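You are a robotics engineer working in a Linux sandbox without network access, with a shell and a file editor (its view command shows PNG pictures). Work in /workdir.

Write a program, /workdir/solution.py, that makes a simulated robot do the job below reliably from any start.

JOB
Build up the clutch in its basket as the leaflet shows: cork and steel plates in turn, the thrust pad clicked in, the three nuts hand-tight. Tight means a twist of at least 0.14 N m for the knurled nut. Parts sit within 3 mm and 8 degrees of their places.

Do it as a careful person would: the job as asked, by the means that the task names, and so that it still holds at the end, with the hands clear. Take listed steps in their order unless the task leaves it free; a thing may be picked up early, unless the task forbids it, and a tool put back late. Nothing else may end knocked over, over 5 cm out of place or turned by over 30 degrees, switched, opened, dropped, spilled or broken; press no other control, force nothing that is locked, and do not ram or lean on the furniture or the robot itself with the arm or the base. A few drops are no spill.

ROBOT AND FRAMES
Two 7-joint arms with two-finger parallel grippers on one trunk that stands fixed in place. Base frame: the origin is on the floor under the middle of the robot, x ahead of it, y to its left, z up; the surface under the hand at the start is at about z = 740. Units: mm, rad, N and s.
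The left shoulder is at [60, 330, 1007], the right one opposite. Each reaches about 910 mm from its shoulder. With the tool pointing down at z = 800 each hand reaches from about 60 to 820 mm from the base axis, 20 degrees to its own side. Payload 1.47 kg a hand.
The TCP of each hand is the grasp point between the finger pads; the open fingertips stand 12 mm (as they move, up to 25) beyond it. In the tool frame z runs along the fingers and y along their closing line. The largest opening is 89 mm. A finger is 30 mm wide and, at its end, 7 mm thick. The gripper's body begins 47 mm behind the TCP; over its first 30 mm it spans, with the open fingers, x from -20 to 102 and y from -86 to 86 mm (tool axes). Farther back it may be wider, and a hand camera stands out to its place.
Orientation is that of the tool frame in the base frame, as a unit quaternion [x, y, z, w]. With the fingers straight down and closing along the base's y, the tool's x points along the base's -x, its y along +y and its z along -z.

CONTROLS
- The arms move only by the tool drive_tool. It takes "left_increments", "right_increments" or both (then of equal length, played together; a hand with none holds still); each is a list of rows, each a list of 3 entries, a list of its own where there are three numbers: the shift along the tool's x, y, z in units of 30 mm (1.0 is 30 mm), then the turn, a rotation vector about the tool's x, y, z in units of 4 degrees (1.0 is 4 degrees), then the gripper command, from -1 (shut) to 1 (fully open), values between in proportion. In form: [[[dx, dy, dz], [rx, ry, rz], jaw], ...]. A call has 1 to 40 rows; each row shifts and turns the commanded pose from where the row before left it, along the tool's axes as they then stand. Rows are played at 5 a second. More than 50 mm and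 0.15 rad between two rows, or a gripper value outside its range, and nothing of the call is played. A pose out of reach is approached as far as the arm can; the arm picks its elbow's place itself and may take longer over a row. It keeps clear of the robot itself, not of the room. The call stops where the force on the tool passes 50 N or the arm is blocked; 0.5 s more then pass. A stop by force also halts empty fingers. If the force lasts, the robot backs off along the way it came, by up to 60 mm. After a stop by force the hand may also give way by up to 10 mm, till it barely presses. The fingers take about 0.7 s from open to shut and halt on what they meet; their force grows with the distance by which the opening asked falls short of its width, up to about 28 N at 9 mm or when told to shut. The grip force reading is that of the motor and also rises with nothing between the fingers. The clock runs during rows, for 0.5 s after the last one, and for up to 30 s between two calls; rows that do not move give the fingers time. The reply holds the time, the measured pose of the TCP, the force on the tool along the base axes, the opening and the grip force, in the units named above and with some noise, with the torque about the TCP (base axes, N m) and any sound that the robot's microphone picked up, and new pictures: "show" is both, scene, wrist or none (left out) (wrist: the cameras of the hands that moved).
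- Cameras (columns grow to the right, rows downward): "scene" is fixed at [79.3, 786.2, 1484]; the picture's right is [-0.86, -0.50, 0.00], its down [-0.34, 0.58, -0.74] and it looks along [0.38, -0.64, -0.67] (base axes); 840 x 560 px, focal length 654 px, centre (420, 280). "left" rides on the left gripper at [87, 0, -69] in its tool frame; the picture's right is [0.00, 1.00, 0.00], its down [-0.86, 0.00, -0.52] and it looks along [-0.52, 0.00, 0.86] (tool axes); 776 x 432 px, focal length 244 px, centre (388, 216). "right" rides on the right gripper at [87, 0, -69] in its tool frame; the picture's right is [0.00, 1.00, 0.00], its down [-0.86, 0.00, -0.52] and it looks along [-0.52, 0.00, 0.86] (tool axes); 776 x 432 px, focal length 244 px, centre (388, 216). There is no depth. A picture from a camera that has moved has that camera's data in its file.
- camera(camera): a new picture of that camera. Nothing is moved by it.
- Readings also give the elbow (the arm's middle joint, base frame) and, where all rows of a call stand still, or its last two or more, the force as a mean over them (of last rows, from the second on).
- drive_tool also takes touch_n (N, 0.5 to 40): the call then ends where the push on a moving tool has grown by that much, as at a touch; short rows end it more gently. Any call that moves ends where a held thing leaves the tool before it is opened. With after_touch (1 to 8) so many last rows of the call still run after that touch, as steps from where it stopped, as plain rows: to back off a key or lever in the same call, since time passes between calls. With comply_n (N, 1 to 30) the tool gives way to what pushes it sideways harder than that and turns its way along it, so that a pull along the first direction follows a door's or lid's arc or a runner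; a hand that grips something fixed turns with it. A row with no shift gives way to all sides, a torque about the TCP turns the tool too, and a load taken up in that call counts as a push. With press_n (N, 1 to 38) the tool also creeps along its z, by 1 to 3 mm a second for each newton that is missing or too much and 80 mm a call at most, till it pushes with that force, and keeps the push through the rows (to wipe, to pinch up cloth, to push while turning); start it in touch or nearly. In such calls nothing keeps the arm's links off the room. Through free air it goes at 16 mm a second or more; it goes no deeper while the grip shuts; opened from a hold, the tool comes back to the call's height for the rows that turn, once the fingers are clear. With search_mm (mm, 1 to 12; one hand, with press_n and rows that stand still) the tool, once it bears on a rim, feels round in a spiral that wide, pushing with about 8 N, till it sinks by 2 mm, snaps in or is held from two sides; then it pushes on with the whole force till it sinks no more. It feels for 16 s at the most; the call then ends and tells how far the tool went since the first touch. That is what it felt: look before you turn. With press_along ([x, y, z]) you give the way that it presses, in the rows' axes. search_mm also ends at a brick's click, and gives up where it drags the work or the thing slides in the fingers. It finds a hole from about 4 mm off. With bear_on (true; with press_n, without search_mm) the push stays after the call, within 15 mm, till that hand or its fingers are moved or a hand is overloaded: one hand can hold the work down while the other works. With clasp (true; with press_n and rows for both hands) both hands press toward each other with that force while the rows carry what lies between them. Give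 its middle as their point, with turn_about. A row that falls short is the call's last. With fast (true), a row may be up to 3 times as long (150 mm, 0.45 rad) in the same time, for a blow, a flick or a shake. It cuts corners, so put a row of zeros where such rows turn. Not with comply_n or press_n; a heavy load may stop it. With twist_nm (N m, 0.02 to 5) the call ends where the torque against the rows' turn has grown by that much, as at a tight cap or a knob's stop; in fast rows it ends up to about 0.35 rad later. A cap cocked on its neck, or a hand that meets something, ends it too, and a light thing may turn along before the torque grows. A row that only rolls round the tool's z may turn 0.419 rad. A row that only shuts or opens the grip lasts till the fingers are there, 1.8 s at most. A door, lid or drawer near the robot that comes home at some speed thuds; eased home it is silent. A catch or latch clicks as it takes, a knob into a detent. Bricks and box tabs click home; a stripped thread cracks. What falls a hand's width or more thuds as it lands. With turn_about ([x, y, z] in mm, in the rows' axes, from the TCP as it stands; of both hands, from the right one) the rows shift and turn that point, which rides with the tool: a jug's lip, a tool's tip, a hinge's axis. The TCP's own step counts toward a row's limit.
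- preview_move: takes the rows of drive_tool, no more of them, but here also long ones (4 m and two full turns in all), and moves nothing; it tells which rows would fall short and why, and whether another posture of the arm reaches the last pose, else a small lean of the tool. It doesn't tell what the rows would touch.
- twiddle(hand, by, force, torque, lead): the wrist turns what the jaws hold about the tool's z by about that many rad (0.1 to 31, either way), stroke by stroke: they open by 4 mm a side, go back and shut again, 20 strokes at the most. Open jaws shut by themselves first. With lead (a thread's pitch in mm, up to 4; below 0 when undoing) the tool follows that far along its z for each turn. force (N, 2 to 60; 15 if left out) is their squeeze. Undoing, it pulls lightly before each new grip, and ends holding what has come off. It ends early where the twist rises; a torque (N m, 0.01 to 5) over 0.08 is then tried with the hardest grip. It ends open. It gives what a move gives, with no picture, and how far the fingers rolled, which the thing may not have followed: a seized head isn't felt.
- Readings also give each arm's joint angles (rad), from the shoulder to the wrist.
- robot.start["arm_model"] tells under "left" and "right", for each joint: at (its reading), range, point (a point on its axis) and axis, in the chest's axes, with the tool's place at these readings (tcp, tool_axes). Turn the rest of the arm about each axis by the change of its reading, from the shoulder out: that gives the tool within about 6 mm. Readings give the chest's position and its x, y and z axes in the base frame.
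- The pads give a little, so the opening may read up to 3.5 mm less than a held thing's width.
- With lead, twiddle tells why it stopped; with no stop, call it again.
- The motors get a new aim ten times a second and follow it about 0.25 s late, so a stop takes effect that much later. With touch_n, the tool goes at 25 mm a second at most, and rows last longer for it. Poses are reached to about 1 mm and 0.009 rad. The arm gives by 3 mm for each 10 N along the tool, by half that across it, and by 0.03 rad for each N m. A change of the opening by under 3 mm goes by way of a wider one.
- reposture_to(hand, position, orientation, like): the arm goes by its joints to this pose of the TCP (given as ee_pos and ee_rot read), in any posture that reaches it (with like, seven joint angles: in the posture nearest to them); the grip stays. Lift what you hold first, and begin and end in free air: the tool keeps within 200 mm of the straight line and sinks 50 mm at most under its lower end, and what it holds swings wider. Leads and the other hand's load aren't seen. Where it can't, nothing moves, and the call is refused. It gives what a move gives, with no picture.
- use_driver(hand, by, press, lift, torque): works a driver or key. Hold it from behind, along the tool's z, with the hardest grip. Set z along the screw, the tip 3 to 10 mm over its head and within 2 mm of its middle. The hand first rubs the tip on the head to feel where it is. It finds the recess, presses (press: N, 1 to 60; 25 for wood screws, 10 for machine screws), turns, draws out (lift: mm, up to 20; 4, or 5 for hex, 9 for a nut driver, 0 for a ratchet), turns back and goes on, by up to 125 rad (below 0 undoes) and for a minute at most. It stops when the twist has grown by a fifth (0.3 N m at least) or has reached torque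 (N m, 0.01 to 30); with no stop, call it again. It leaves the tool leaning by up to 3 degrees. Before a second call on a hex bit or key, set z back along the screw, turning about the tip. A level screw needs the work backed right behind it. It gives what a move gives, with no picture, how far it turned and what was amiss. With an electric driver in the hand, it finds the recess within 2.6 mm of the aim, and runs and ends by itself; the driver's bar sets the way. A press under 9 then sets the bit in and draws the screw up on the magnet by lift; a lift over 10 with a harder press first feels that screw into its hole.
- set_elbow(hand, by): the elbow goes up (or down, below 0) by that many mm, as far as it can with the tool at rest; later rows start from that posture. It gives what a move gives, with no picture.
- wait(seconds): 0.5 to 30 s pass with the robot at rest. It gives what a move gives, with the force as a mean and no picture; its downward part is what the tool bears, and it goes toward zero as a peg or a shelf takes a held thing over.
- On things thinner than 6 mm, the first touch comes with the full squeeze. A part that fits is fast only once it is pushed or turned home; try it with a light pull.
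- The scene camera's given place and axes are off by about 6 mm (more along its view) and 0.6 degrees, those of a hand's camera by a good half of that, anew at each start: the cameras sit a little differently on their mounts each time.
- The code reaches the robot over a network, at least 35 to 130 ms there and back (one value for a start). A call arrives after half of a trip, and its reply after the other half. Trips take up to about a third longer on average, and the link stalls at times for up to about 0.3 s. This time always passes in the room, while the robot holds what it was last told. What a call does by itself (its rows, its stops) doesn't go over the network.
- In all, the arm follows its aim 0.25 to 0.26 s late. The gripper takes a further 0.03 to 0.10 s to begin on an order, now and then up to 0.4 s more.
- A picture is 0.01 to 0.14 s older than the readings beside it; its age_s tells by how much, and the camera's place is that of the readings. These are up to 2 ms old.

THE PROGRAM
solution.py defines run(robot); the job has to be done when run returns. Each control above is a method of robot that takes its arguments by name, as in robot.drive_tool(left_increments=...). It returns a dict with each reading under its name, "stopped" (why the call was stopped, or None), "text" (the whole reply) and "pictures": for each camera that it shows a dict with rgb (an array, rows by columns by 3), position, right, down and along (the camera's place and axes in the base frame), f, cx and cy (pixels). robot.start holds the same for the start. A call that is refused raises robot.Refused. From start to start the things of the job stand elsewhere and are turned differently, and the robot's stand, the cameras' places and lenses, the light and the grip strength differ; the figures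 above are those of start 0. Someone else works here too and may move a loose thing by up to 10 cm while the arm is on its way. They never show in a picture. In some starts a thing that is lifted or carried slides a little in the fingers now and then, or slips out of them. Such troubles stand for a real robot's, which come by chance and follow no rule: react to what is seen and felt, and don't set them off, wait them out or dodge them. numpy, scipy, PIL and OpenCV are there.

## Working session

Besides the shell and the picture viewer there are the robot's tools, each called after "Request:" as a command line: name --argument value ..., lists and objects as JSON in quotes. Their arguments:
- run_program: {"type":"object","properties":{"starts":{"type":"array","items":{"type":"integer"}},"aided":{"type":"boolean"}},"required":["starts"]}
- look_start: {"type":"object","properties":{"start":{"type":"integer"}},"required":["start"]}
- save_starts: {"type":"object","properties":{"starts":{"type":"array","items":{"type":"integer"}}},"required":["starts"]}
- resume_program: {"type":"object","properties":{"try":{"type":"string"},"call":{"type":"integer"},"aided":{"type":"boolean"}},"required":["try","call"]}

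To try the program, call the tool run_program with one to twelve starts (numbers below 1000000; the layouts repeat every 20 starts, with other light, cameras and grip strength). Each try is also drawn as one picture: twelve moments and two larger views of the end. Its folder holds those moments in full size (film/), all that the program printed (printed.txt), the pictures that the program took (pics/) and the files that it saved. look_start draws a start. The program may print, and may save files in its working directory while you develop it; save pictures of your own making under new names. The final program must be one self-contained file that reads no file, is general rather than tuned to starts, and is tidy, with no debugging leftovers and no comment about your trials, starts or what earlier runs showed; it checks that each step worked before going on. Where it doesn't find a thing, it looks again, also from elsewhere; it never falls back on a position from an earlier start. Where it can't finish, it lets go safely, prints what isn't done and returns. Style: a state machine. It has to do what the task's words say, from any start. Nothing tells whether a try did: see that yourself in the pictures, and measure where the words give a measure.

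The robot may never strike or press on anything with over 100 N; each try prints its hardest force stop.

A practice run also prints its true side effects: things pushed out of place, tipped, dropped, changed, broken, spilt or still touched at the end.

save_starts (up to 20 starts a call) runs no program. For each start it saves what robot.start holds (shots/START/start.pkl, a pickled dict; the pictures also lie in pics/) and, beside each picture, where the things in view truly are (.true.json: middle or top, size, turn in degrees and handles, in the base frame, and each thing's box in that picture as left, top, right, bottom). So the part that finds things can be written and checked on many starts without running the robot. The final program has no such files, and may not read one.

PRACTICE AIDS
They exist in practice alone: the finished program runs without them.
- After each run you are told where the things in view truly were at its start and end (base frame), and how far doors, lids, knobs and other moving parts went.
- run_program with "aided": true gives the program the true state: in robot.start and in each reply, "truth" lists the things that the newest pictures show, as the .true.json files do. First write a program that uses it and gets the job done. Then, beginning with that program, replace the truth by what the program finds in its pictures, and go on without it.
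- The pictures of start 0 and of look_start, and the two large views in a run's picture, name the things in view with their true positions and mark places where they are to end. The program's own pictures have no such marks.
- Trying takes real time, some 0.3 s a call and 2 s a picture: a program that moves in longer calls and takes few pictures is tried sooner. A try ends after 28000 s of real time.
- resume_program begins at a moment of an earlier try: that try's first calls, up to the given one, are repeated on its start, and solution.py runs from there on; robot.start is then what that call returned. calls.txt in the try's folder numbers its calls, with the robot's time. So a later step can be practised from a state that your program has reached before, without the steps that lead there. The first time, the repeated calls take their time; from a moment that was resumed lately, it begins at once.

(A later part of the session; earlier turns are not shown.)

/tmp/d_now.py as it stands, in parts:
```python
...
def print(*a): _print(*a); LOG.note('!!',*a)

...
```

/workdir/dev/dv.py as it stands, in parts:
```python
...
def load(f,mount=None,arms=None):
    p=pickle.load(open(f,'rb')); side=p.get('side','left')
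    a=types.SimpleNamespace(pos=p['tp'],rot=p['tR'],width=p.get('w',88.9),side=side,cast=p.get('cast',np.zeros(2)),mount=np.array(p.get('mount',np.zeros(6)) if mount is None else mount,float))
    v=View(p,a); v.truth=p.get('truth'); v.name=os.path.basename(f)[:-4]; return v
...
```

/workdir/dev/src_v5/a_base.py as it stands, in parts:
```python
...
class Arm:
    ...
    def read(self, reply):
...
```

View /tmp/end036a.png

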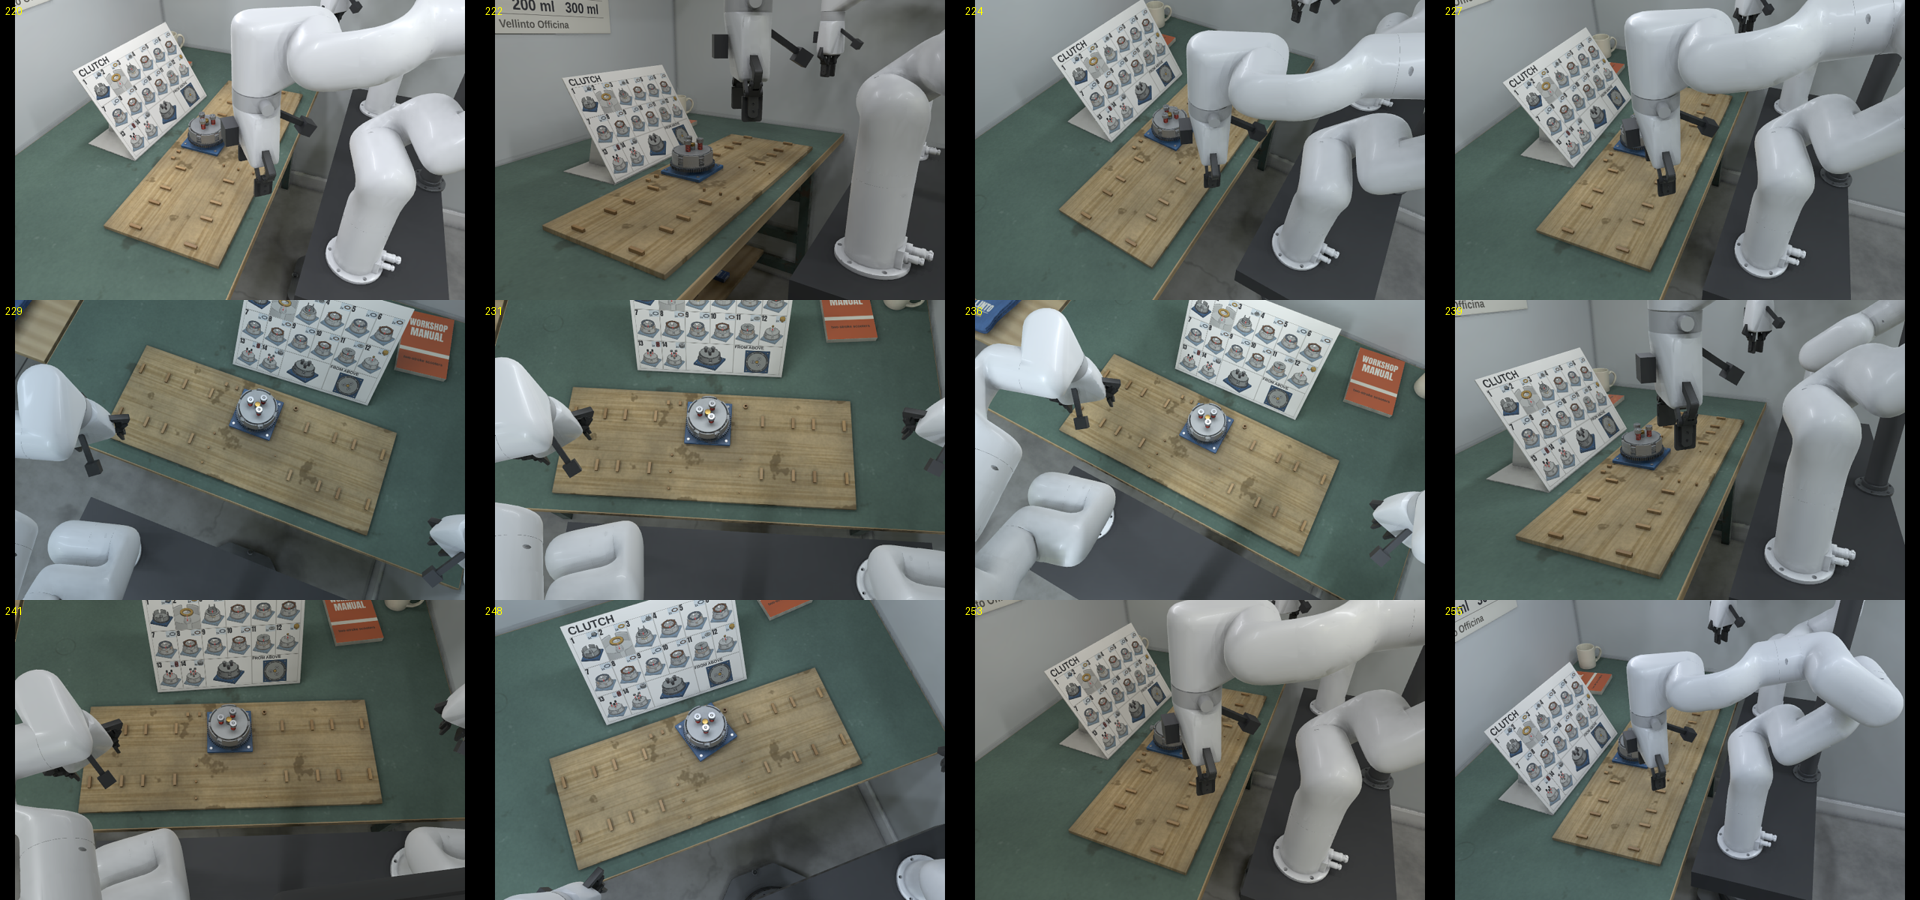

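View /tmp/end036b.png

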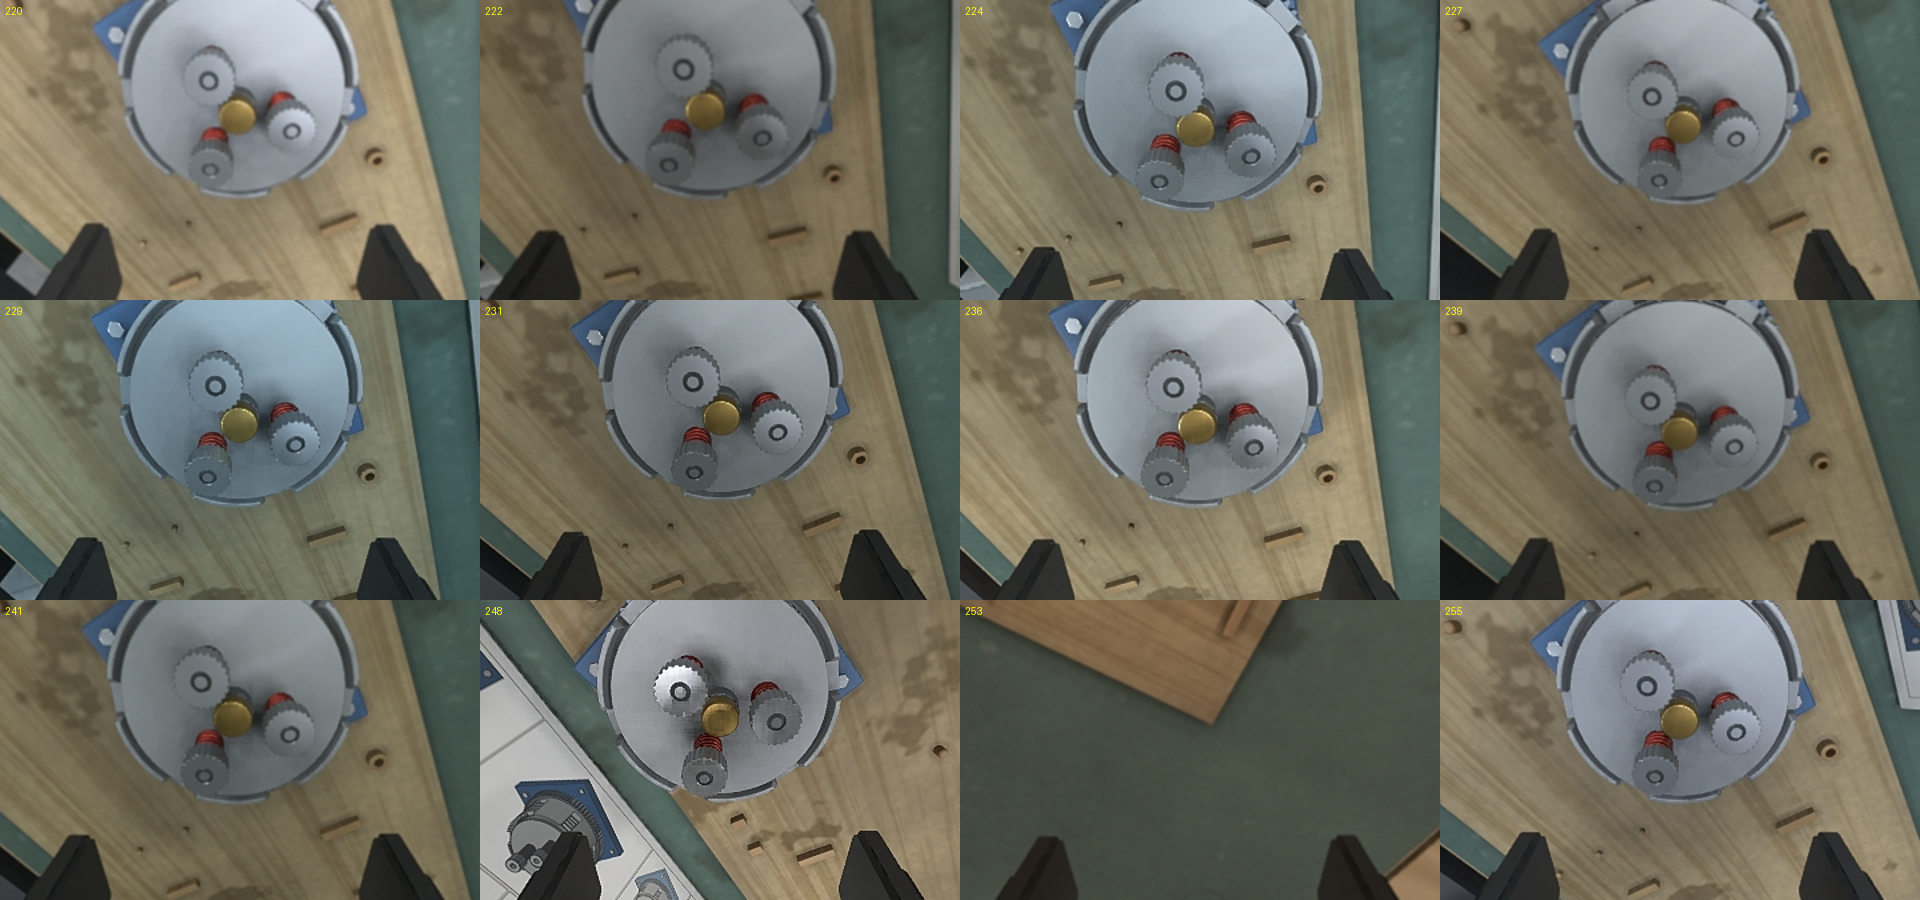

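```bash
cd /workdir/dev; cat src/f_grips.py; cat src/d_models.py
```

```text
# ---------------------------------------------------------------- choosing a grip

# A hold, in the part's frame: the first closing line's direction and the angle to the next; how far out
# along that line and how high the fingertips go, and how much higher they may stay; the level of the
# part's own flange; the width held; and the lean and sideways offsets that leave the fingers room in the clutch.
Hold = namedtuple("Hold", "first period out height spare flange width lean offsets")
HOLDS = {
    WASHER: Hold(0, 15, 0, -3, 4, -99, 42, 12, (0,)),
    HUB: Hold(30, 60, 0, 10.5, 3, 4, 67.8, 24, (0,)),
    CORK_PLATE: Hold(0, 60, 43.6, -3.7, 4.2, -99, 22.8, 12, (0,)),
    STEEL_PLATE: Hold(0, 60, 40.3, -3.7, 4.2, -99, 17.3, 12, (0,)),
    PRESSURE_PLATE: Hold(-30, 120, 0, 9, 4, 8, 16.8, 0, (9.5,)),
    PAD: Hold(0, 15, 0, 7.5, 2, -99, 16, 0, (9.5,)),
    SPRING: Hold(0, 15, 0, 10.5, 3, -99, 14, 0, (5, 0, 9.5)),
    NUT: Hold(0, 15, 0, 5.5, 1, -99, 19, 0, (0,)),
}
RINGS = (CORK_PLATE, STEEL_PLATE)
THIN = RINGS + (WASHER,)
PLAY = 13.0  # by how much the fingers stand wider than a part on their way in
Grip = namedtuple("Grip", "cost pos rot width ready grounded")
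LEANS = np.arange(-78, 41, 2)
UPS_IN_TOOL = np.array([tool_down(0, lean)[2] for lean in LEANS])


def toppled(kind, pose):
    return kind in SMALL and pose.tilt > 12


def set_downs(part, held, width):
    """The leans at which a held small part touches down first, as (cost, lean, TCP height), best first."""
    kind = part.kind
    lowest = UPS_IN_TOOL @ held.point(UP * kind.height / 2) - extent(kind, held.axis[None], -UPS_IN_TOOL)[0]
    tips, *links = finger_shape(width)
    clear = (((tips @ UPS_IN_TOOL.T).min(0) > lowest)
             & ((np.vstack(links + [BODY]) @ UPS_IN_TOOL.T).min(0) > lowest + 9))
    upright = np.clip(UPS_IN_TOOL @ held.axis, -1, 1)
    tilts = np.degrees(np.arccos(upright if part.sided else np.abs(upright)))
    costs = tilts + 1.5 * np.abs(wrap(tilts, 90)) + 0.1 * np.abs(LEANS)
    return sorted(zip(costs[clear], LEANS[clear], -lowest[clear]))


def doubtful(room, views, points):
    """The share of the points through which no view shows bare board or mat."""
    colours = np.array([view.colours_at(points) for view in views])
    free = (colours == MAT).any(0) | ((colours == WOOD).any(0) & (points[:, 2] > room.board_top))
    return 1 - free.mean()


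def holds_on(kind, pose):
    """The holds that a part offers as it lies, each with the frame that it is given in."""
    if not toppled(kind, pose):
        return [(pose, HOLDS[kind])]
    level = spin(bearing(pose.axis))
    across = Hold(90, 15 if pose.tilt > 168 else 180, 0, -5, 2.5, -99, HOLDS[kind].width, 0, ())
    holds = [(Pose(pose.point(UP * (10.5 if kind is PAD else kind.height / 2)), level), across)]
    if abs(pose.tilt - 90) < 15:  # for a part that is hemmed in: by its ends, or askew
        middle = Pose(pose.point(UP * kind.height / 2), level)
        holds += [(middle, across._replace(first=0, width=kind.height)), (middle, across._replace(first=15, period=30))]
    return holds


def stances(kind, hold):
    """The ways to set the hand to a hold: closing line, side of the camera, lean and sideways offset."""
    offsets = (0,) if kind in RINGS + (HUB,) else (0, 5, 9.5, 12) + (-5, -9.5, -12) * (hold.period > 15)
    leans = (0, 12, -12, 24, -24, 36, -36) + (-46, -54) * (kind in RINGS + SMALL)
    return itertools.product(range(hold.first, hold.first + 360, hold.period), (90, -90), leans, offsets)


def find_grips(room, views, part, pose):
    """All grips on a part that leave the hand clear, the best first."""
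    kind, grips = part.kind, []
    posts = [post for post in room.posts(part) if apart(post.centre, pose.pos) < 250]
    for frame, hold in holds_on(kind, pose):
        hand = np.vstack([hand_shape(hold.width), hand_shape(hold.width + PLAY)])
        tip = finger_shape(hold.width + PLAY)[0]
        tips = both_sides(tip[tip[:, 2] == tip[:, 2].max()])
        for angle, side, lean, offset in stances(kind, hold):
            by_corners = kind in RINGS and lean < -40  # the only way to get hold of a plate that lies flat
            rot = frame.rot @ tool_down(angle + side, lean)
            pos = (frame.point(heading(angle) * hold.out + UP * hold.height)
                   - rot @ (-15 if by_corners else offset * np.sign(side), 0, tip_length(hold.width)))
            points = hand @ rot.T + pos
            sunk = (room.ground(points, margin=2.5) + 0.5 - points[:, 2]).max()
            lift = max(0, sunk, hold.flange + 1 - ((points - frame.pos) @ frame.axis).min())
            grounded = kind in THIN and sunk > 1
            if lift > hold.spare + grounded or (kind in RINGS and grounded != by_corners):
                continue
            pos, points = pos + lift * frame.axis, points + lift * frame.axis
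            gap = min(gap_to(posts, points), room.off_leaflet(points) + 3)
            if gap < 0:
                continue
            ready = abs(lean) <= hold.lean and offset in hold.offsets
            cost = hold.offsets.index(offset) + abs(lean) if ready else 20 + abs(offset) / 6
            cost += abs(lean) / 4 + max(0, 8 - gap)
            if kind not in (HUB, PRESSURE_PLATE):
                cost += 150 * doubtful(room, views, tips @ rot.T + pos)
            if kind in THIN:
                cost += 8 * abs(rot[:, 1] @ room.board.rot[:, 1]) + 3 * lift
            if kind in SMALL and not ready:
                ways = set_downs(part, pose.within(pos, rot), hold.width)
                cost += ways[0][0] if ways else math.inf
            if cost < math.inf:
                grips.append(Grip(cost, pos, rot, hold.width, ready, grounded))
    return sorted(grips, key=lambda grip: grip.cost)


def face_points(kind, pose):
    """Points on the face of a part that shows from above."""
    if toppled(kind, pose):
        return pose.point(UP * kind.height * 0.6) + arc(2.5, 0.7 * kind.outer, 0, gap=1)[:, :3]
    level = kind.height - 1 if HOLDS[kind].flange < 0 else HOLDS[kind].flange
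    return pose.point(arc(0.82 * kind.outer, level, 0, gap=1)[:, :3])


def outline_points(kind, pose):
    """Points round a part, for keeping it clear while it is carried."""
    return np.vstack([pose.point(arc(kind.outer + 6 * (kind is CORK_PLATE), z, 0, gap=8)[:, :3])
                      for z in (0, kind.height)])

STUD_RING = 21.0
RIM = repeat(6, arc(54.85, 64.4, 30, 12, 48), arc(52.5, 64.4, -30, 12, 48), flanks(52.2, 54.4, 9.8, 64.4, -30))
STUDS = repeat(3, arc(2.85, 57.6, 13, centre=(STUD_RING, 0), gap=1), post(STUD_RING, 4, 32, 44),
               post(STUD_RING, 3, 47, 56), first=60)
DRUM = np.vstack([arc(27.7, 24.9, -21), arc(30.3, 24.9, 3), arc(15.9, 12.7, 8),
                  repeat(6, arc(33.8, 22.4, 18, 11, 49), flanks(31, 33.5, 4.75, 22.4, -18)),
                  repeat(3, arc(9.5, 12.7, -12, 25, 95, gap=1), flanks(10, 12, 2.5, 12.7, -12))])
BOSS = np.vstack([arc(8.4, 17.6, 10, gap=1), arc(3.2, 18, -8, gap=1)])
HOLES = repeat(3, arc(4.5, 7.6, -7, centre=(STUD_RING, 0), gap=1), first=60)

# per kind: the angle after which it repeats, its outline, and all its edges
Model = namedtuple("Model", "period outline edges")
MODELS = {
    BASKET: Model(60, np.vstack([arc(54.85, 64.4, 0, gap=4), arc(52.5, 64.4, 0, gap=4)]),
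                  np.vstack([RIM, arc(8, 56, 10, gap=1)])),
    WASHER: Model(360, np.vstack([arc(21, 2.5, 0), arc(12.5, 2.5, 0)]),
                  np.vstack([arc(21, 4, 4, gap=1), arc(12.5, 4, -4, gap=1)])),
    HUB: Model(120, arc(49, 2.5, 0), np.vstack([arc(48.7, 3.5, 3.5), DRUM, STUDS])),
    CORK_PLATE: Model(60, np.vstack([arc(49, 2, 0), arc(35.5, 2, 0)]), np.vstack([
        arc(35.5, 3.8, -3), repeat(6, arc(49, 3.8, 3, 11, 49), line((55, -6, 3.8), (55, 6, 3.8), 3),
                                   flanks(50, 54.3, 7, 3.8, 3))])),
    STEEL_PLATE: Model(60, np.vstack([arc(49, 1, 0), arc(35, 1, 0)]), np.vstack([
        arc(49, 2, 2), repeat(6, arc(34.95, 2, -2, 9, 51), flanks(32.2, 34.3, 4, 2, 2),
                              line((31.8, -3.3, 2), (31.8, 3.3, 2), -2, gap=1.5))])),
    PRESSURE_PLATE: Model(120, arc(49, 6.5, 0), np.vstack([arc(49, 8, 8), HOLES, BOSS])),
}


def outline_images(views, kind):
    own = [kind.colour] + [METAL] * (kind is CORK_PLATE)
    return [cv2.GaussianBlur(100 * np.isin(view.colours, own).astype(np.float32), (0, 0), 1) for view in views]


def find_turn(views, edges, pose, period):
    """The pose spun so that the edges that are not round fall into place."""
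    across = np.abs((unit(edges[:, :2]) * edges[:, 3:5]).sum(1)) > 0.3
    return scan(views, edges[across], pose, spins(0, period)) if across.any() else pose


def measure_large(views, kind, guess):
    """The pose of a large part that lies near the guess, and the share of its edges that agree."""
    model, pose = MODELS[kind], Pose(guess, np.eye(3))
    if kind is BASKET:
        for span, step in ((26, 2), (2, 1)):
            shifts = np.arange(-span, span + 1, step)
            pose = scan(views, model.outline, pose, itertools.product(shifts, shifts))
    else:
        pose, _ = fit(views, model.outline, pose, (14, 7, 4), True, outline_images(views, kind))
    pose = find_turn(views, model.edges, pose, model.period)
    pose, share = fit(views, model.edges, pose, (3, 2, 1.5), tipping=kind is not BASKET)
    if pose.tilt < 80 / kind.outer:
        pose, share = fit(views, model.edges, Pose(pose.pos, spin(pose.yaw)), (1.5,))
    return pose, share


def measure_held(view, kind, guess):
    """The pose of a large part in the fingers, where it may have slid; and the share of its edges that agree."""
    model = MODELS[kind]
    loose, _ = fit([view], model.outline, guess, (14, 7, 4), tipping=True)
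    pivot = view.tool_pos + 22 * view.tool_rot[:, 2]
    starts = [guess, scan([view], model.edges, loose, spins(-15, 15.1))]
    for way in view.tool_rot.T:
        tipped = [Pose(pivot + rot @ (guess.pos - pivot), rot @ guess.rot)
                  for rot in (turn(angle * way) for angle in range(-14, 15))]
        starts += [max(tipped, key=lambda pose: edge_score([view], model.edges, pose)),
                   guess.moved(2.5 * way), guess.moved(-2.5 * way)]
    plain, *others = [fit([view], model.edges, start, (4, 2, 1.5), tipping=True) for start in starts]
    best = max(others, key=lambda pair: pair[1])
    return best if best[1] > plain[1] + 0.04 else plain


def key_contrast(views, basket):
    """Above 0 where the shaft's three dark keys lie along the basket's x, below 0 for 60 degrees on."""
    key = block((10.3, 11.3), (-0.7, 0.7), (40, 47), 1)
    light = [np.mean([np.log(view.sample(view.shades, view.project(basket.point(key @ spin(angle).T))) + 1)
                      for view in views for angle in range(first, 360, 120)]) for first in (0, 60)]
    return light[1] - light[0]


# ---------------------------------------------------------------- measuring small parts by their outline

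# the circles (radius, height) whose hull is the part
HULLS = {SPRING: [(7, 0.5), (7, 19.5)], NUT: [(9.5, 0.3), (9.5, 10.7)], PAD: [(2.8, 0), (8, 6.3), (8, 14.5)]}
NUT_FACE = np.vstack([arc(9.2, 11, 0, gap=1.5), arc(3, 11, 0, gap=0.5)])


def extent(kind, axes, ways):
    """How far a small part reaches from its middle, for each of its axes and each way."""
    along = axes @ ways.T
    across = np.sqrt(np.maximum(1 - along ** 2, 0))
    return np.max([radius * across + (z - kind.height / 2) * along for radius, z in HULLS[kind]], axis=0)


def grazing_planes(view, kind, middle, axis):
    """Normals of the planes through the camera that touch the part's blob, or None."""
    centre = view.project(middle)
    scale = view.focal / ((middle - view.place) @ view.axes[:, 2])
    angles = np.radians(np.arange(0, 360, 12))
    ring = np.c_[np.cos(angles), np.sin(angles), np.zeros_like(angles)]
    if axis is None:
        bounds = centre + 17 * scale * ring[:, :2]
    else:
        frame = axis_frame(axis)
        bounds = np.vstack([view.project(middle + (ring * (radius + 2) + UP * (z - kind.height / 2) * 1.25) @ frame.T)
                            for radius, z in HULLS[kind]])
    window = cv2.fillConvexPoly(np.zeros_like(view.colours), cv2.convexHull(bounds.round().astype(np.int32)), 1)
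    blob = (view.colours == kind.colour).astype(np.uint8)
    disc = cv2.getStructuringElement(cv2.MORPH_ELLIPSE, (5, 5))
    blob = cv2.morphologyEx(cv2.morphologyEx(blob, cv2.MORPH_CLOSE, disc) & window, cv2.MORPH_OPEN, disc)
    count, labels, stats, _ = cv2.connectedComponentsWithStats(blob)
    if count < 2 or stats[1:, 4].max() < 70 * scale ** 2:
        return None
    pixels = np.argwhere(labels == 1 + np.argmax(stats[1:, 4]))[:, ::-1]
    outermost = pixels[np.argmax(pixels @ ring[:, :2].T, axis=0)]
    beyond = outermost + 2.5 * ring[:, :2]
    true_edge = ~np.isin(view.sample(view.colours, beyond, smooth=False, outside=HIDDEN), (kind.colour, HIDDEN))
    offsets = ((outermost - view.middle) * ring[:, :2]).sum(1) + 0.3
    return unit(np.c_[ring[:, :2], -offsets / view.focal] @ view.axes.T)[true_edge]


def axis_frame(axis):
    """Axes whose z is the given one, reached from upright by the shortest turn."""
    hinge = np.cross(UP, axis)
    if np.linalg.norm(hinge) < 1e-6:
        return np.diag([1.0, np.sign(axis[2]), np.sign(axis[2])])
    return turn(unit(hinge) * math.degrees(math.acos(np.clip(axis[2], -1, 1))))


def sphere(step):
    return np.array([heading(angle) * math.sin(math.radians(tilt)) + UP * math.cos(math.radians(tilt))
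                     for tilt in range(0, 181, step)
                     for angle in np.linspace(0, 360, 1 + int(360 / step * math.sin(math.radians(tilt))), False)])


def fit_outline(views, kind, guess, floors, axes=sphere(5)):
    """The middle and the axis that best explain a small part's blobs, and how far off they are in mm."""
    middle, axis, cost = guess, None, math.inf
    plain = (np.abs(axes[:, 2]) > 0.999) | (np.abs(axes[:, 2]) < 0.001)
    for narrow in (False, False, True):
        planes = [(view, grazing_planes(view, kind, middle, axis if narrow else None)) for view in views]
        planes = [(view, normals) for view, normals in planes if normals is not None and len(normals) > 8]
        if len(planes) < min(2, len(views)):
            return guess, None, math.inf
        normals = np.vstack([normals for _, normals in planes])
        offsets = np.concatenate([normals @ (view.place - middle) for view, normals in planes])
        slope = np.c_[normals, np.ones(len(normals))]
        wanted = offsets - extent(kind, axes, normals)
        weights = np.ones_like(wanted)
        for _ in range(5):
            normal = np.einsum("an,ni,nj->aij", weights, slope, slope, optimize=True) + np.diag([0.01] * 3 + [10])
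            shifts = np.linalg.solve(normal, ((weights * wanted) @ slope)[..., None])[..., 0]
            misses = shifts @ slope.T - wanted
            weights = 1 / (1 + (misses / 0.5) ** 2)
        costs = np.minimum(np.abs(misses), 1.5).mean(1)
        lowest = middle[2] + shifts[:, 2:3] - extent(kind, axes, -UP[None])
        aloft = np.clip(np.abs(lowest - floors - 1).min(1) - 1.5, 0, 3)
        best = np.argmin(costs + 0.1 * aloft - 0.1 * plain)
        middle, axis, cost = middle + shifts[best, :3], axes[best], costs[best]
    return middle, axis, cost


def measure_small(views, kind, guess, floors):
    """The pose of a small part that rests near the guess, most likely on one of the floors; or None."""
    middle, axis, cost = fit_outline(views, kind, guess, floors)
    if kind is NUT and axis is not None:  # its wall mirrors the floor, so an upright nut is known by its face
        pose, share = fit(views, NUT_FACE, Pose(at_height(middle, middle[2] - 10), np.eye(3)), (6, 3, 2))
        if share > 0.68:
            middle, axis, cost = pose.pos + UP * kind.height / 2, UP, 0.0
    if cost > 0.75:
        return None
    if kind is not PAD and axis[2] < 0:
        axis = -axis
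    drops = middle[2] - extent(kind, axis[None], -UP[None])[0, 0] - floors
    drop = min(drops, key=abs)
    return Pose(middle - UP * drop * (abs(drop) < 3.5) - axis * kind.height / 2, axis_frame(axis))
```

```bash
cd /workdir/dev; cat src/e_room.py; cat dv.py
```

```text
# ---------------------------------------------------------------- keeping clear

BOARD_HEIGHT = 12.0
Post = namedtuple("Post", "centre radius top")
Failure = namedtuple("Failure", "kind pos weight")


def block(xs, ys, zs, gap=10.0):
    """Points that fill a box."""
    lines = [np.linspace(a, b, math.ceil(abs(b - a) / gap) + 1) for a, b in (xs, ys, zs)]
    return np.stack(np.meshgrid(*lines), -1).reshape(-1, 3)


def finger_shape(opening):
    """Points on one finger and its linkage, in the tool frame."""
    half, tip = opening / 2, tip_length(opening)
    return [block((-15, 15), (half, half + 6.5), (tip - 17, tip), 4.3),
            block((-10, 10), (half, half + 13), (tip - 33, tip - 17), 7),
            block((-15, 15), (half, half + 28), (tip - 55, tip - 33), 15),
            block((-15, 15), (half, half + 42), (-60, -47), 15)]


def both_sides(points):
    return np.vstack([points, points * [1, -1, 1]])


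BODY = np.vstack([block((-20, 20), (-50, 50), (-77, -47), 20),
                  block((62, 104), (-24, 24), (-95, -47), 16),
                  block((-42, 42), (-55, 55), (-260, -77), 45)])


def hand_shape(opening):
    return np.vstack([both_sides(np.vstack(finger_shape(opening))), BODY])


def gap_to(posts, points):
    """The least room between points and upright cylinders."""
    return min((np.maximum(np.hypot(*(points[:, :2] - centre[:2]).T) - radius, points[:, 2] - top).min()
                for centre, radius, top in posts), default=math.inf)


def opened(mask, size):
    """A mask without the pieces that are narrower than size."""
    return cv2.morphologyEx(mask.astype(np.uint8), cv2.MORPH_OPEN, np.ones((size, size), np.uint8))


class Part:
    """A part, the place where it was last seen and, for a nut that has been tried, the way its top faces."""

    def __init__(self, kind, pos, score=1.0):
        self.kind, self.pos, self.score, self.top = kind, pos, score, None

    @property
    def sided(self):
        return self.kind is PAD or self.top is not None

    def post(self):
        if self.kind in SMALL:
            return Post(self.pos, 12, self.pos[2] + 22)
        return Post(self.pos, self.kind.outer + 5, self.pos[2] + self.kind.height + 2)


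class Room:
    """What the arms must keep clear of: table, board, parts, the leaflet behind and the wall on the right."""

    def __init__(self, wall):
        self.table, self.wall = 740.0, wall
        self.board, self.board_size = Pose(np.zeros(3), np.eye(3)), np.zeros(2)
        self.ys, self.backs = [0.0], [2000.0]
        self.parts, self.fixed, self.failures = [], [], []

    @property
    def board_top(self):
        return self.table + BOARD_HEIGHT

    def find_wall(self, views):
        """The wall stands where the mat ends on the right."""
        grid = level_grid((200, -800), (800, 0), self.table, 4)
        colours = np.array([view.colours_at(grid) for view in views])
        mat = opened((colours == MAT).any(0) & ~(colours == METAL).any(0), 5)
        self.wall = min(self.wall, np.percentile(np.where(mat, grid[..., 1], 0).min(1), 20))

    def chart(self, views):
        """Finds the board's outline and the line behind it where the free mat ends."""
        grid = level_grid((120, -600), (1000, 740), self.board_top, 2)
        colours = np.array([view.colours_at(grid) for view in views])
        wood = opened((colours == WOOD).any(0) & ~(colours == MAT).any(0), 7)
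        count, labels, stats, _ = cv2.connectedComponentsWithStats(wood)
        if count < 2 or stats[1:, 4].max() < 10000:
            raise Trouble("the board is not in sight")
        outline = grid[labels == 1 + np.argmax(stats[1:, 4])][:, :2].astype(np.float32)
        centre, _, angle = cv2.minAreaRect(outline)
        self.board = Pose(at_height(centre, self.board_top), spin(wrap(angle, 90)))
        self.board_size = np.abs((outline - centre) @ self.board.rot[:2, :2]).max(0)
        grid[..., 2] = self.table
        colours = np.array([view.colours_at(grid) for view in views])
        behind = (grid - self.board.pos) @ self.board.rot[:, 0] > self.board_size[0] + 6
        taken = opened(behind & (colours != HIDDEN).any(0) & ~(colours == MAT).any(0), 19)
        self.ys = grid[0, :, 1]
        self.backs = minimum_filter1d(np.where(taken, grid[..., 0], 2000.0).min(0), 9)

    def off_board(self, points):
        """How far points lie outside the board's outline; below 0 within it."""
        return (np.abs((points - self.board.pos) @ self.board.rot)[..., :2] - self.board_size).max(-1)

    def ground(self, points, margin=0.0):
        return np.where(self.off_board(points) < margin, self.board_top, self.table)

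    def back(self, points):
        return np.interp(points[..., 1], self.ys, self.backs)

    def off_leaflet(self, points):
        return (0.87 * (self.back(points) - points[:, 0]) + 0.47 * (points[:, 2] - self.table)).min()

    def failures_at(self, part):
        """The times that a part of this kind could not be taken from this place."""
        return [other for other in self.failures if other.kind is part.kind and apart(other.pos, part.pos) < 15]

    def doubt(self, part):
        return sum(failure.weight for failure in self.failures_at(part))

    def note_failure(self, part, absent=False):
        self.failures.append(Failure(part.kind, part.pos, 0.2 if absent else 0.05))

    def posts(self, but=None):
        return self.fixed + [part.post() for part in self.parts if part is not but]

    def clearance(self, points):
        """The least room between these points and anything known, low fixtures on the board included."""
        return min(points[:, 2].min() - self.board_top - 12, points[:, 1].min() - self.wall - 10,
                   self.off_leaflet(points), gap_to(self.posts(), points))

    def route(self, arm, pos, rot):
        """The lowest clear way to a pose: a rise, a swing by the joints and a descent."""
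        shape = arm.shape()
        if arm.chain.reach(pos, rot) is None:
            return None
        for level in self.table + np.array([0, 90, 120, 150, 180, 220, 260]):
            start, end = at_height(arm.aim, max(arm.aim[2], level)), at_height(pos, max(pos[2], level))
            first = arm.joints if start[2] == arm.aim[2] else arm.chain.solve(start, arm.aim_rot, arm.joints[4:6])
            last = arm.chain.reach(end, rot)
            if first is None or last is None:
                continue
            path, limit = np.linspace(first, last, 25), min(self.wall + 8, arm.chain.rightmost(first) - 3)
            if (all(self.clearance(shape @ r.T + p) >= 8 for p, r, _, _ in map(arm.chain.forward, path))
                    and min(map(arm.chain.rightmost, path)) > limit):
                return start, end, last
        return None

    def travel(self, arm, pos, rot):
        """Takes the hand to a pose; tells whether there was a way."""
        route = self.route(arm, pos, rot)
        if route is None:
            return False
        start, end, joints = route
        if start[2] > arm.aim[2] and not arm.move(start):
            raise Trouble("the %s arm could not rise: %s" % (arm.side, arm.stopped))
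        if not arm.reposture(end, rot, joints):
            return False
        if arm.stopped or (end[2] > pos[2] and not arm.move(pos)):
            raise Trouble("the %s arm did not arrive: %s" % (arm.side, arm.stopped))
        return True

    def tuck_in(self, arm):
        """Brings the elbow up over the line from the shoulder to the hand, away from the wall."""
        for _ in range(2):
            if any(self.travel(arm, arm.aim, tool_down(yaw)) for yaw in (0, -30)):
                return
            arm.read(arm.robot.set_elbow(hand=arm.side, by=150))

    def park(self, arm):
        for x in (280, 330, 420):
            pos = np.array([x, max(400 * arm.sign, self.wall + 175), 1000.0])
            rot = tool_down(bearing(pos - arm.chain.shoulder) + 20 * arm.sign)
            if apart(arm.aim, pos) < 1 or self.travel(arm, pos, rot):
                return
        raise Trouble("the %s arm cannot get out of the way" % arm.side)

    def sight(self, arm, target, side, distance, slant=0.36, tip=0):
        """A view of the target, or None; side is the hand's turn from the arm's direction."""
        azimuth = bearing(target - arm.chain.shoulder)
        choices = itertools.product((0, 15, -15, 30, -30), (0, 20, -20, 40, -40), (0, 25, 50, 80))
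        for lean, shift, further in sorted(choices, key=lambda c: 3 * abs(c[0]) + abs(c[1]) + c[2]):
            rot = turn(heading(azimuth - 90) * lean) @ tool_down(azimuth + arm.sign * side + shift, tip)
            pos = target - rot @ (CAMERA_IN_TOOL + (distance + further) * np.array([-slant, 0, 1]))
            if self.clearance(arm.shape() @ rot.T + pos) >= 10 and self.travel(arm, pos, rot):
                return arm.look()
        return None

    def circle(self, arm, target, distance, slant=0.36, sides=(60, 180, 300)):
        """Views of the target from several sides, beginning with the side that the wrist is nearest to."""
        now = arm.sign * (bearing(-arm.rot[:, 0]) - bearing(arm.pos - arm.chain.shoulder)) % 360
        views = [self.sight(arm, target, side, distance, slant) for side in (sides if now < 180 else sides[::-1])]
        return [view for view in views if view]


# ---------------------------------------------------------------- looking over the table


def sweep(room, arm, ys, stops):
    """Views from above along several lines across the board."""
    views, rear = [], room.board.pos[0] + room.board_size[0] - 10
    for count, y in enumerate(ys):
        for x in np.linspace(270, rear, stops)[::(-1) ** count]:
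            way = np.array([x, y, 0]) - at_height(arm.chain.shoulder, 0)
            pos = at_height(arm.chain.shoulder + unit(way) * np.clip(np.linalg.norm(way), 235, 670), room.table + 185)
            if room.travel(arm, pos, tool_down(arm.sign * max(0, arm.sign * bearing(way) + 14))):
                views.append(arm.look())
    arm.cast = colour_cast(views) if views else arm.cast
    return views


def find_parts(room, views, wanted, least):
    """The likeliest places of the wanted kinds, of which none lies on another or on the leaflet."""
    found = [Part(kind, point - UP * kind.height / 2, score)
             for kind in KINDS if kind in wanted for score, point in gather(views, kind, room.table)
             if score > least and point[0] < room.back(point) + 12]
    parts = []
    for part in sorted(found, key=lambda part: (part.kind in SMALL, room.doubt(part) - part.score)):
        more = sum(other.kind is part.kind for other in parts) < wanted.count(part.kind)
        if more and not any(overlap(part, other) for other in parts):
            parts.append(part)
    return parts


def overlap(part, other):
    distance = apart(part.pos, other.pos)
    if part.kind in SMALL and other.kind not in SMALL:
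        return other.kind.inner - 14 < distance < other.kind.outer + 6
    return distance < 0.8 * min(part.kind.outer, other.kind.outer) + 3


def calibrate(room, arm, plate):
    """Finds how the hand's camera really sits, from many views of one steel plate."""
    views = [room.sight(arm, plate.pos, *stand) for stand in (
        (30, 140, 0.36, 0), (30, 150, 0.36, 28), (90, 230, 0.36, 0), (120, 150, 0.7, -28), (150, 130, 0.7, 0),
        (180, 160, 0.36, -28), (210, 230, 0.5, 0), (270, 140, 0.1, 0), (270, 150, 0.36, 28))]
    views, model = [view for view in views if view], MODELS[STEEL_PLATE]
    if len(views) < 6:
        return False
    pose, _ = fit(views, model.outline, Pose(plate.pos, np.eye(3)), (14, 8), images=outline_images(views, STEEL_PLATE))
    pose, _ = fit(views, model.outline, pose, (10, 6, 3), images=outline_images(views, STEEL_PLATE), calibrate=True)
    pose = find_turn(views, model.edges, pose, model.period)
    pose, share = fit(views, model.edges, pose, (2.5, 1.5, 1.5), tipping=True, calibrate=True)
    if share < 0.7 or np.abs(arm.mount).max() > 14:
        arm.mount = np.zeros(6)
    return arm.mount.any()
import sys,glob,pickle,types,importlib.util,os,time
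import numpy as np, cv2
src=''.join(open(f).read() for f in sorted(glob.glob('/workdir/dev/src/*.py')))
open('/tmp/sol_src.py','w').write(src)
exec(compile(src,'/tmp/sol_src.py','exec'))
np.set_printoptions(suppress=True,linewidth=200,precision=2)
CAST={}
def load(f,mount=None,arms=None):
    p=pickle.load(open(f,'rb')); side=p.get('side','left')
    a=types.SimpleNamespace(pos=p['tp'],rot=p['tR'],width=p.get('w',88.9),side=side,cast=p.get('cast',np.zeros(2)),mount=np.array(p.get('mount',np.zeros(6)) if mount is None else mount,float))
    v=View(p,a); v.truth=p.get('truth'); v.name=os.path.basename(f)[:-4]; return v
def mont(ims,cols,f='/workdir/v/a.png'):
    H=max(i.shape[0] for i in ims); W=max(i.shape[1] for i in ims)
    ims=[cv2.copyMakeBorder(i,0,H-i.shape[0]+2,0,W-i.shape[1]+2,0) for i in ims]
    while len(ims)%cols: ims.append(np.zeros_like(ims[0]))
    cv2.imwrite(f,np.vstack([np.hstack(ims[i:i+cols]) for i in range(0,len(ims),cols)]))
def bgr(v): return np.ascontiguousarray(v.rgb[:,:,::-1])
def label(im,t): cv2.putText(im,str(t),(3,12),0,0.42,(0,255,255),1); return im
def crop(v,c,half=60,sc=3,pts=None,text=None,gamma=1.0):
    u0=v.project(np.array(c,float)); M=np.array([[sc,0,half*sc-sc*u0[0]],[0,sc,half*sc-sc*u0[1]]])
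    im=cv2.warpAffine(bgr(v),M,(int(2*half*sc),int(2*half*sc)),flags=cv2.INTER_CUBIC)
    if gamma!=1: im=(255*(im/255.)**gamma).astype(np.uint8)
    if pts is not None:
        for u in v.project(pts):
            q=(u-u0)*sc+half*sc; cv2.circle(im,(int(q[0]*16),int(q[1]*16)),8,(0,255,0),-1,cv2.LINE_AA,4)
    return label(im,v.name if text is None else text)

PAL=np.array([(90,140,180),(70,110,50),(200,200,200),(0,220,255),(0,0,255),(255,80,0),(40,70,150),(0,0,0)],np.uint8)
def data(d): return pickle.load(open(d+'/index.pkl','rb'))
def views_of(d,name,k=0):
    idx,T=data(d); M=pickle.load(open('/workdir/dev/mounts.pkl','rb')); out=[]
    for a,t,ns in idx:
        if a==name and ns:
            V=[load(f'{d}/v{n:04d}.pkl') for n in ns]
            for v in V: v.arm.mount=M[d,v.arm.side]; v.remount(v.arm.mount)
            out.append((t,V))
    return out
def truth_pose(t): return Pose(np.array([*t['centre'][:2],t['foot_top_z'][0]],float),spin(t['yaw']))
def offs(V,pose,parts,reach=2):
    for nm,m in parts.items():
        o=[];S=[]
        for v in V:
            u,n,c=edge_pixels(v,m,pose); off,st=find_edges(v,v.shades,u,n,reach); X,W=edge_points(v,m,pose)
            d=np.cross(W,UP) if not m[:,7].any() else np.sign(m[:,7:])*unit(np.cross(W,v.place-X))
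            k=((v.project(X+d)-u)*n).sum(1); o+=list((off/k)[c&(st>4)]); S+=list(st[c])
        if o: print('  %s %.2f (iqr %.2f, n %d/%d, st %.0f)'%(nm,np.median(o),np.subtract(*np.percentile(o,[75,25])),len(o),len(S),np.median(S)),end='')
    print()
def over(v,model,pose,half=110,sc=2.3,c=None,**k):
    u,n,ok=edge_pixels(v,model,pose); return crop(v,pose.point(model[:,:3].mean(0)) if c is None else c,half,sc,edge_points(v,model,pose)[0][ok],**k)
class _Up(pickle.Unpickler):
    def persistent_load(s,i):
        if i=='robot' or i=='view': return None
        if i[0]=='pose': return Pose(np.array(i[1]),np.array(i[2]))
        if i[0]=='post': return Post(np.array(i[1]),i[2],i[3])
        if i[0]=='fail': return Failure([k for k in KINDS if k.name==i[1]][0],np.array(i[2]),i[3])
        if i[0]=='grip': return Grip(i[1],np.array(i[2]),np.array(i[3]),i[4],i[5],i[6])
        if i[0]=='K': return [k for k in KINDS if k.name==i[1:]][0]
        return globals()[i[1:]]
def state(pat): return _Up(open(sorted(glob.glob('/workdir/runs/'+pat))[0],'rb')).load()
def vs(run,*ns): return [load(f'/workdir/runs/{run}/v{n:04d}.pkl') for n in ns]
```

```bash
cd /workdir; python3 - <<'E'
import glob,os,json,numpy as np
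d='runs/036_start253/pics'
fs=sorted(glob.glob(d+'/*.json'),key=lambda x:int(os.path.basename(x).split('_')[0]))
print(open(fs[5]).read()[:600])
P=np.array([603,16,749.])
for f in fs:
    j=json.load(open(f))
    try:
        pos=np.array(j['position']); al=np.array(j['along'])
    except Exception as e: continue
    v=P-pos; dist=np.linalg.norm(v)
    if dist<190 and v@al/dist>0.8: print(os.path.basename(f),pos.round(),round(dist))
E
```

```text
{"position": [183.1, 69.2, 994.7], "right": [-0.0002, 1.0, 0.0004], "down": [0.8561, -0.0001, 0.5169], "along": [0.5169, 0.0004, -0.8561], "f": 243.7, "cx": 388.0, "cy": 216.0, "age_s": 0.02}
906_left.json [573. 107. 889.] 170
910_left.json [666. -54. 890.] 170
914_left.json [512.   1. 888.] 167
1129_left.json [556. 100. 890.] 171
1137_left.json [606. -77. 889.] 168
1141_left.json [509.  17. 888.] 168
1180_right.json [511.  11. 888.] 167
1182_right.json [569. 103. 888.] 167
1186_right.json [671. -53. 887.] 169
1240_left.json [510.  16. 888.] 167
1244_left.json [605. -79. 890.] 170
1248_left.json [686.  63. 889.] 169
1252_left.json [558.  96. 888.] 167
1306_left.json [511.  18. 889.] 167
1310_left.json [606. -77. 888.] 167
1318_left.json [557. 100. 888.] 169
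1368_right.json [511.  12. 889.] 168
1370_right.json [569. 103. 889.] 168
1374_right.json [668. -55. 888.] 169
```

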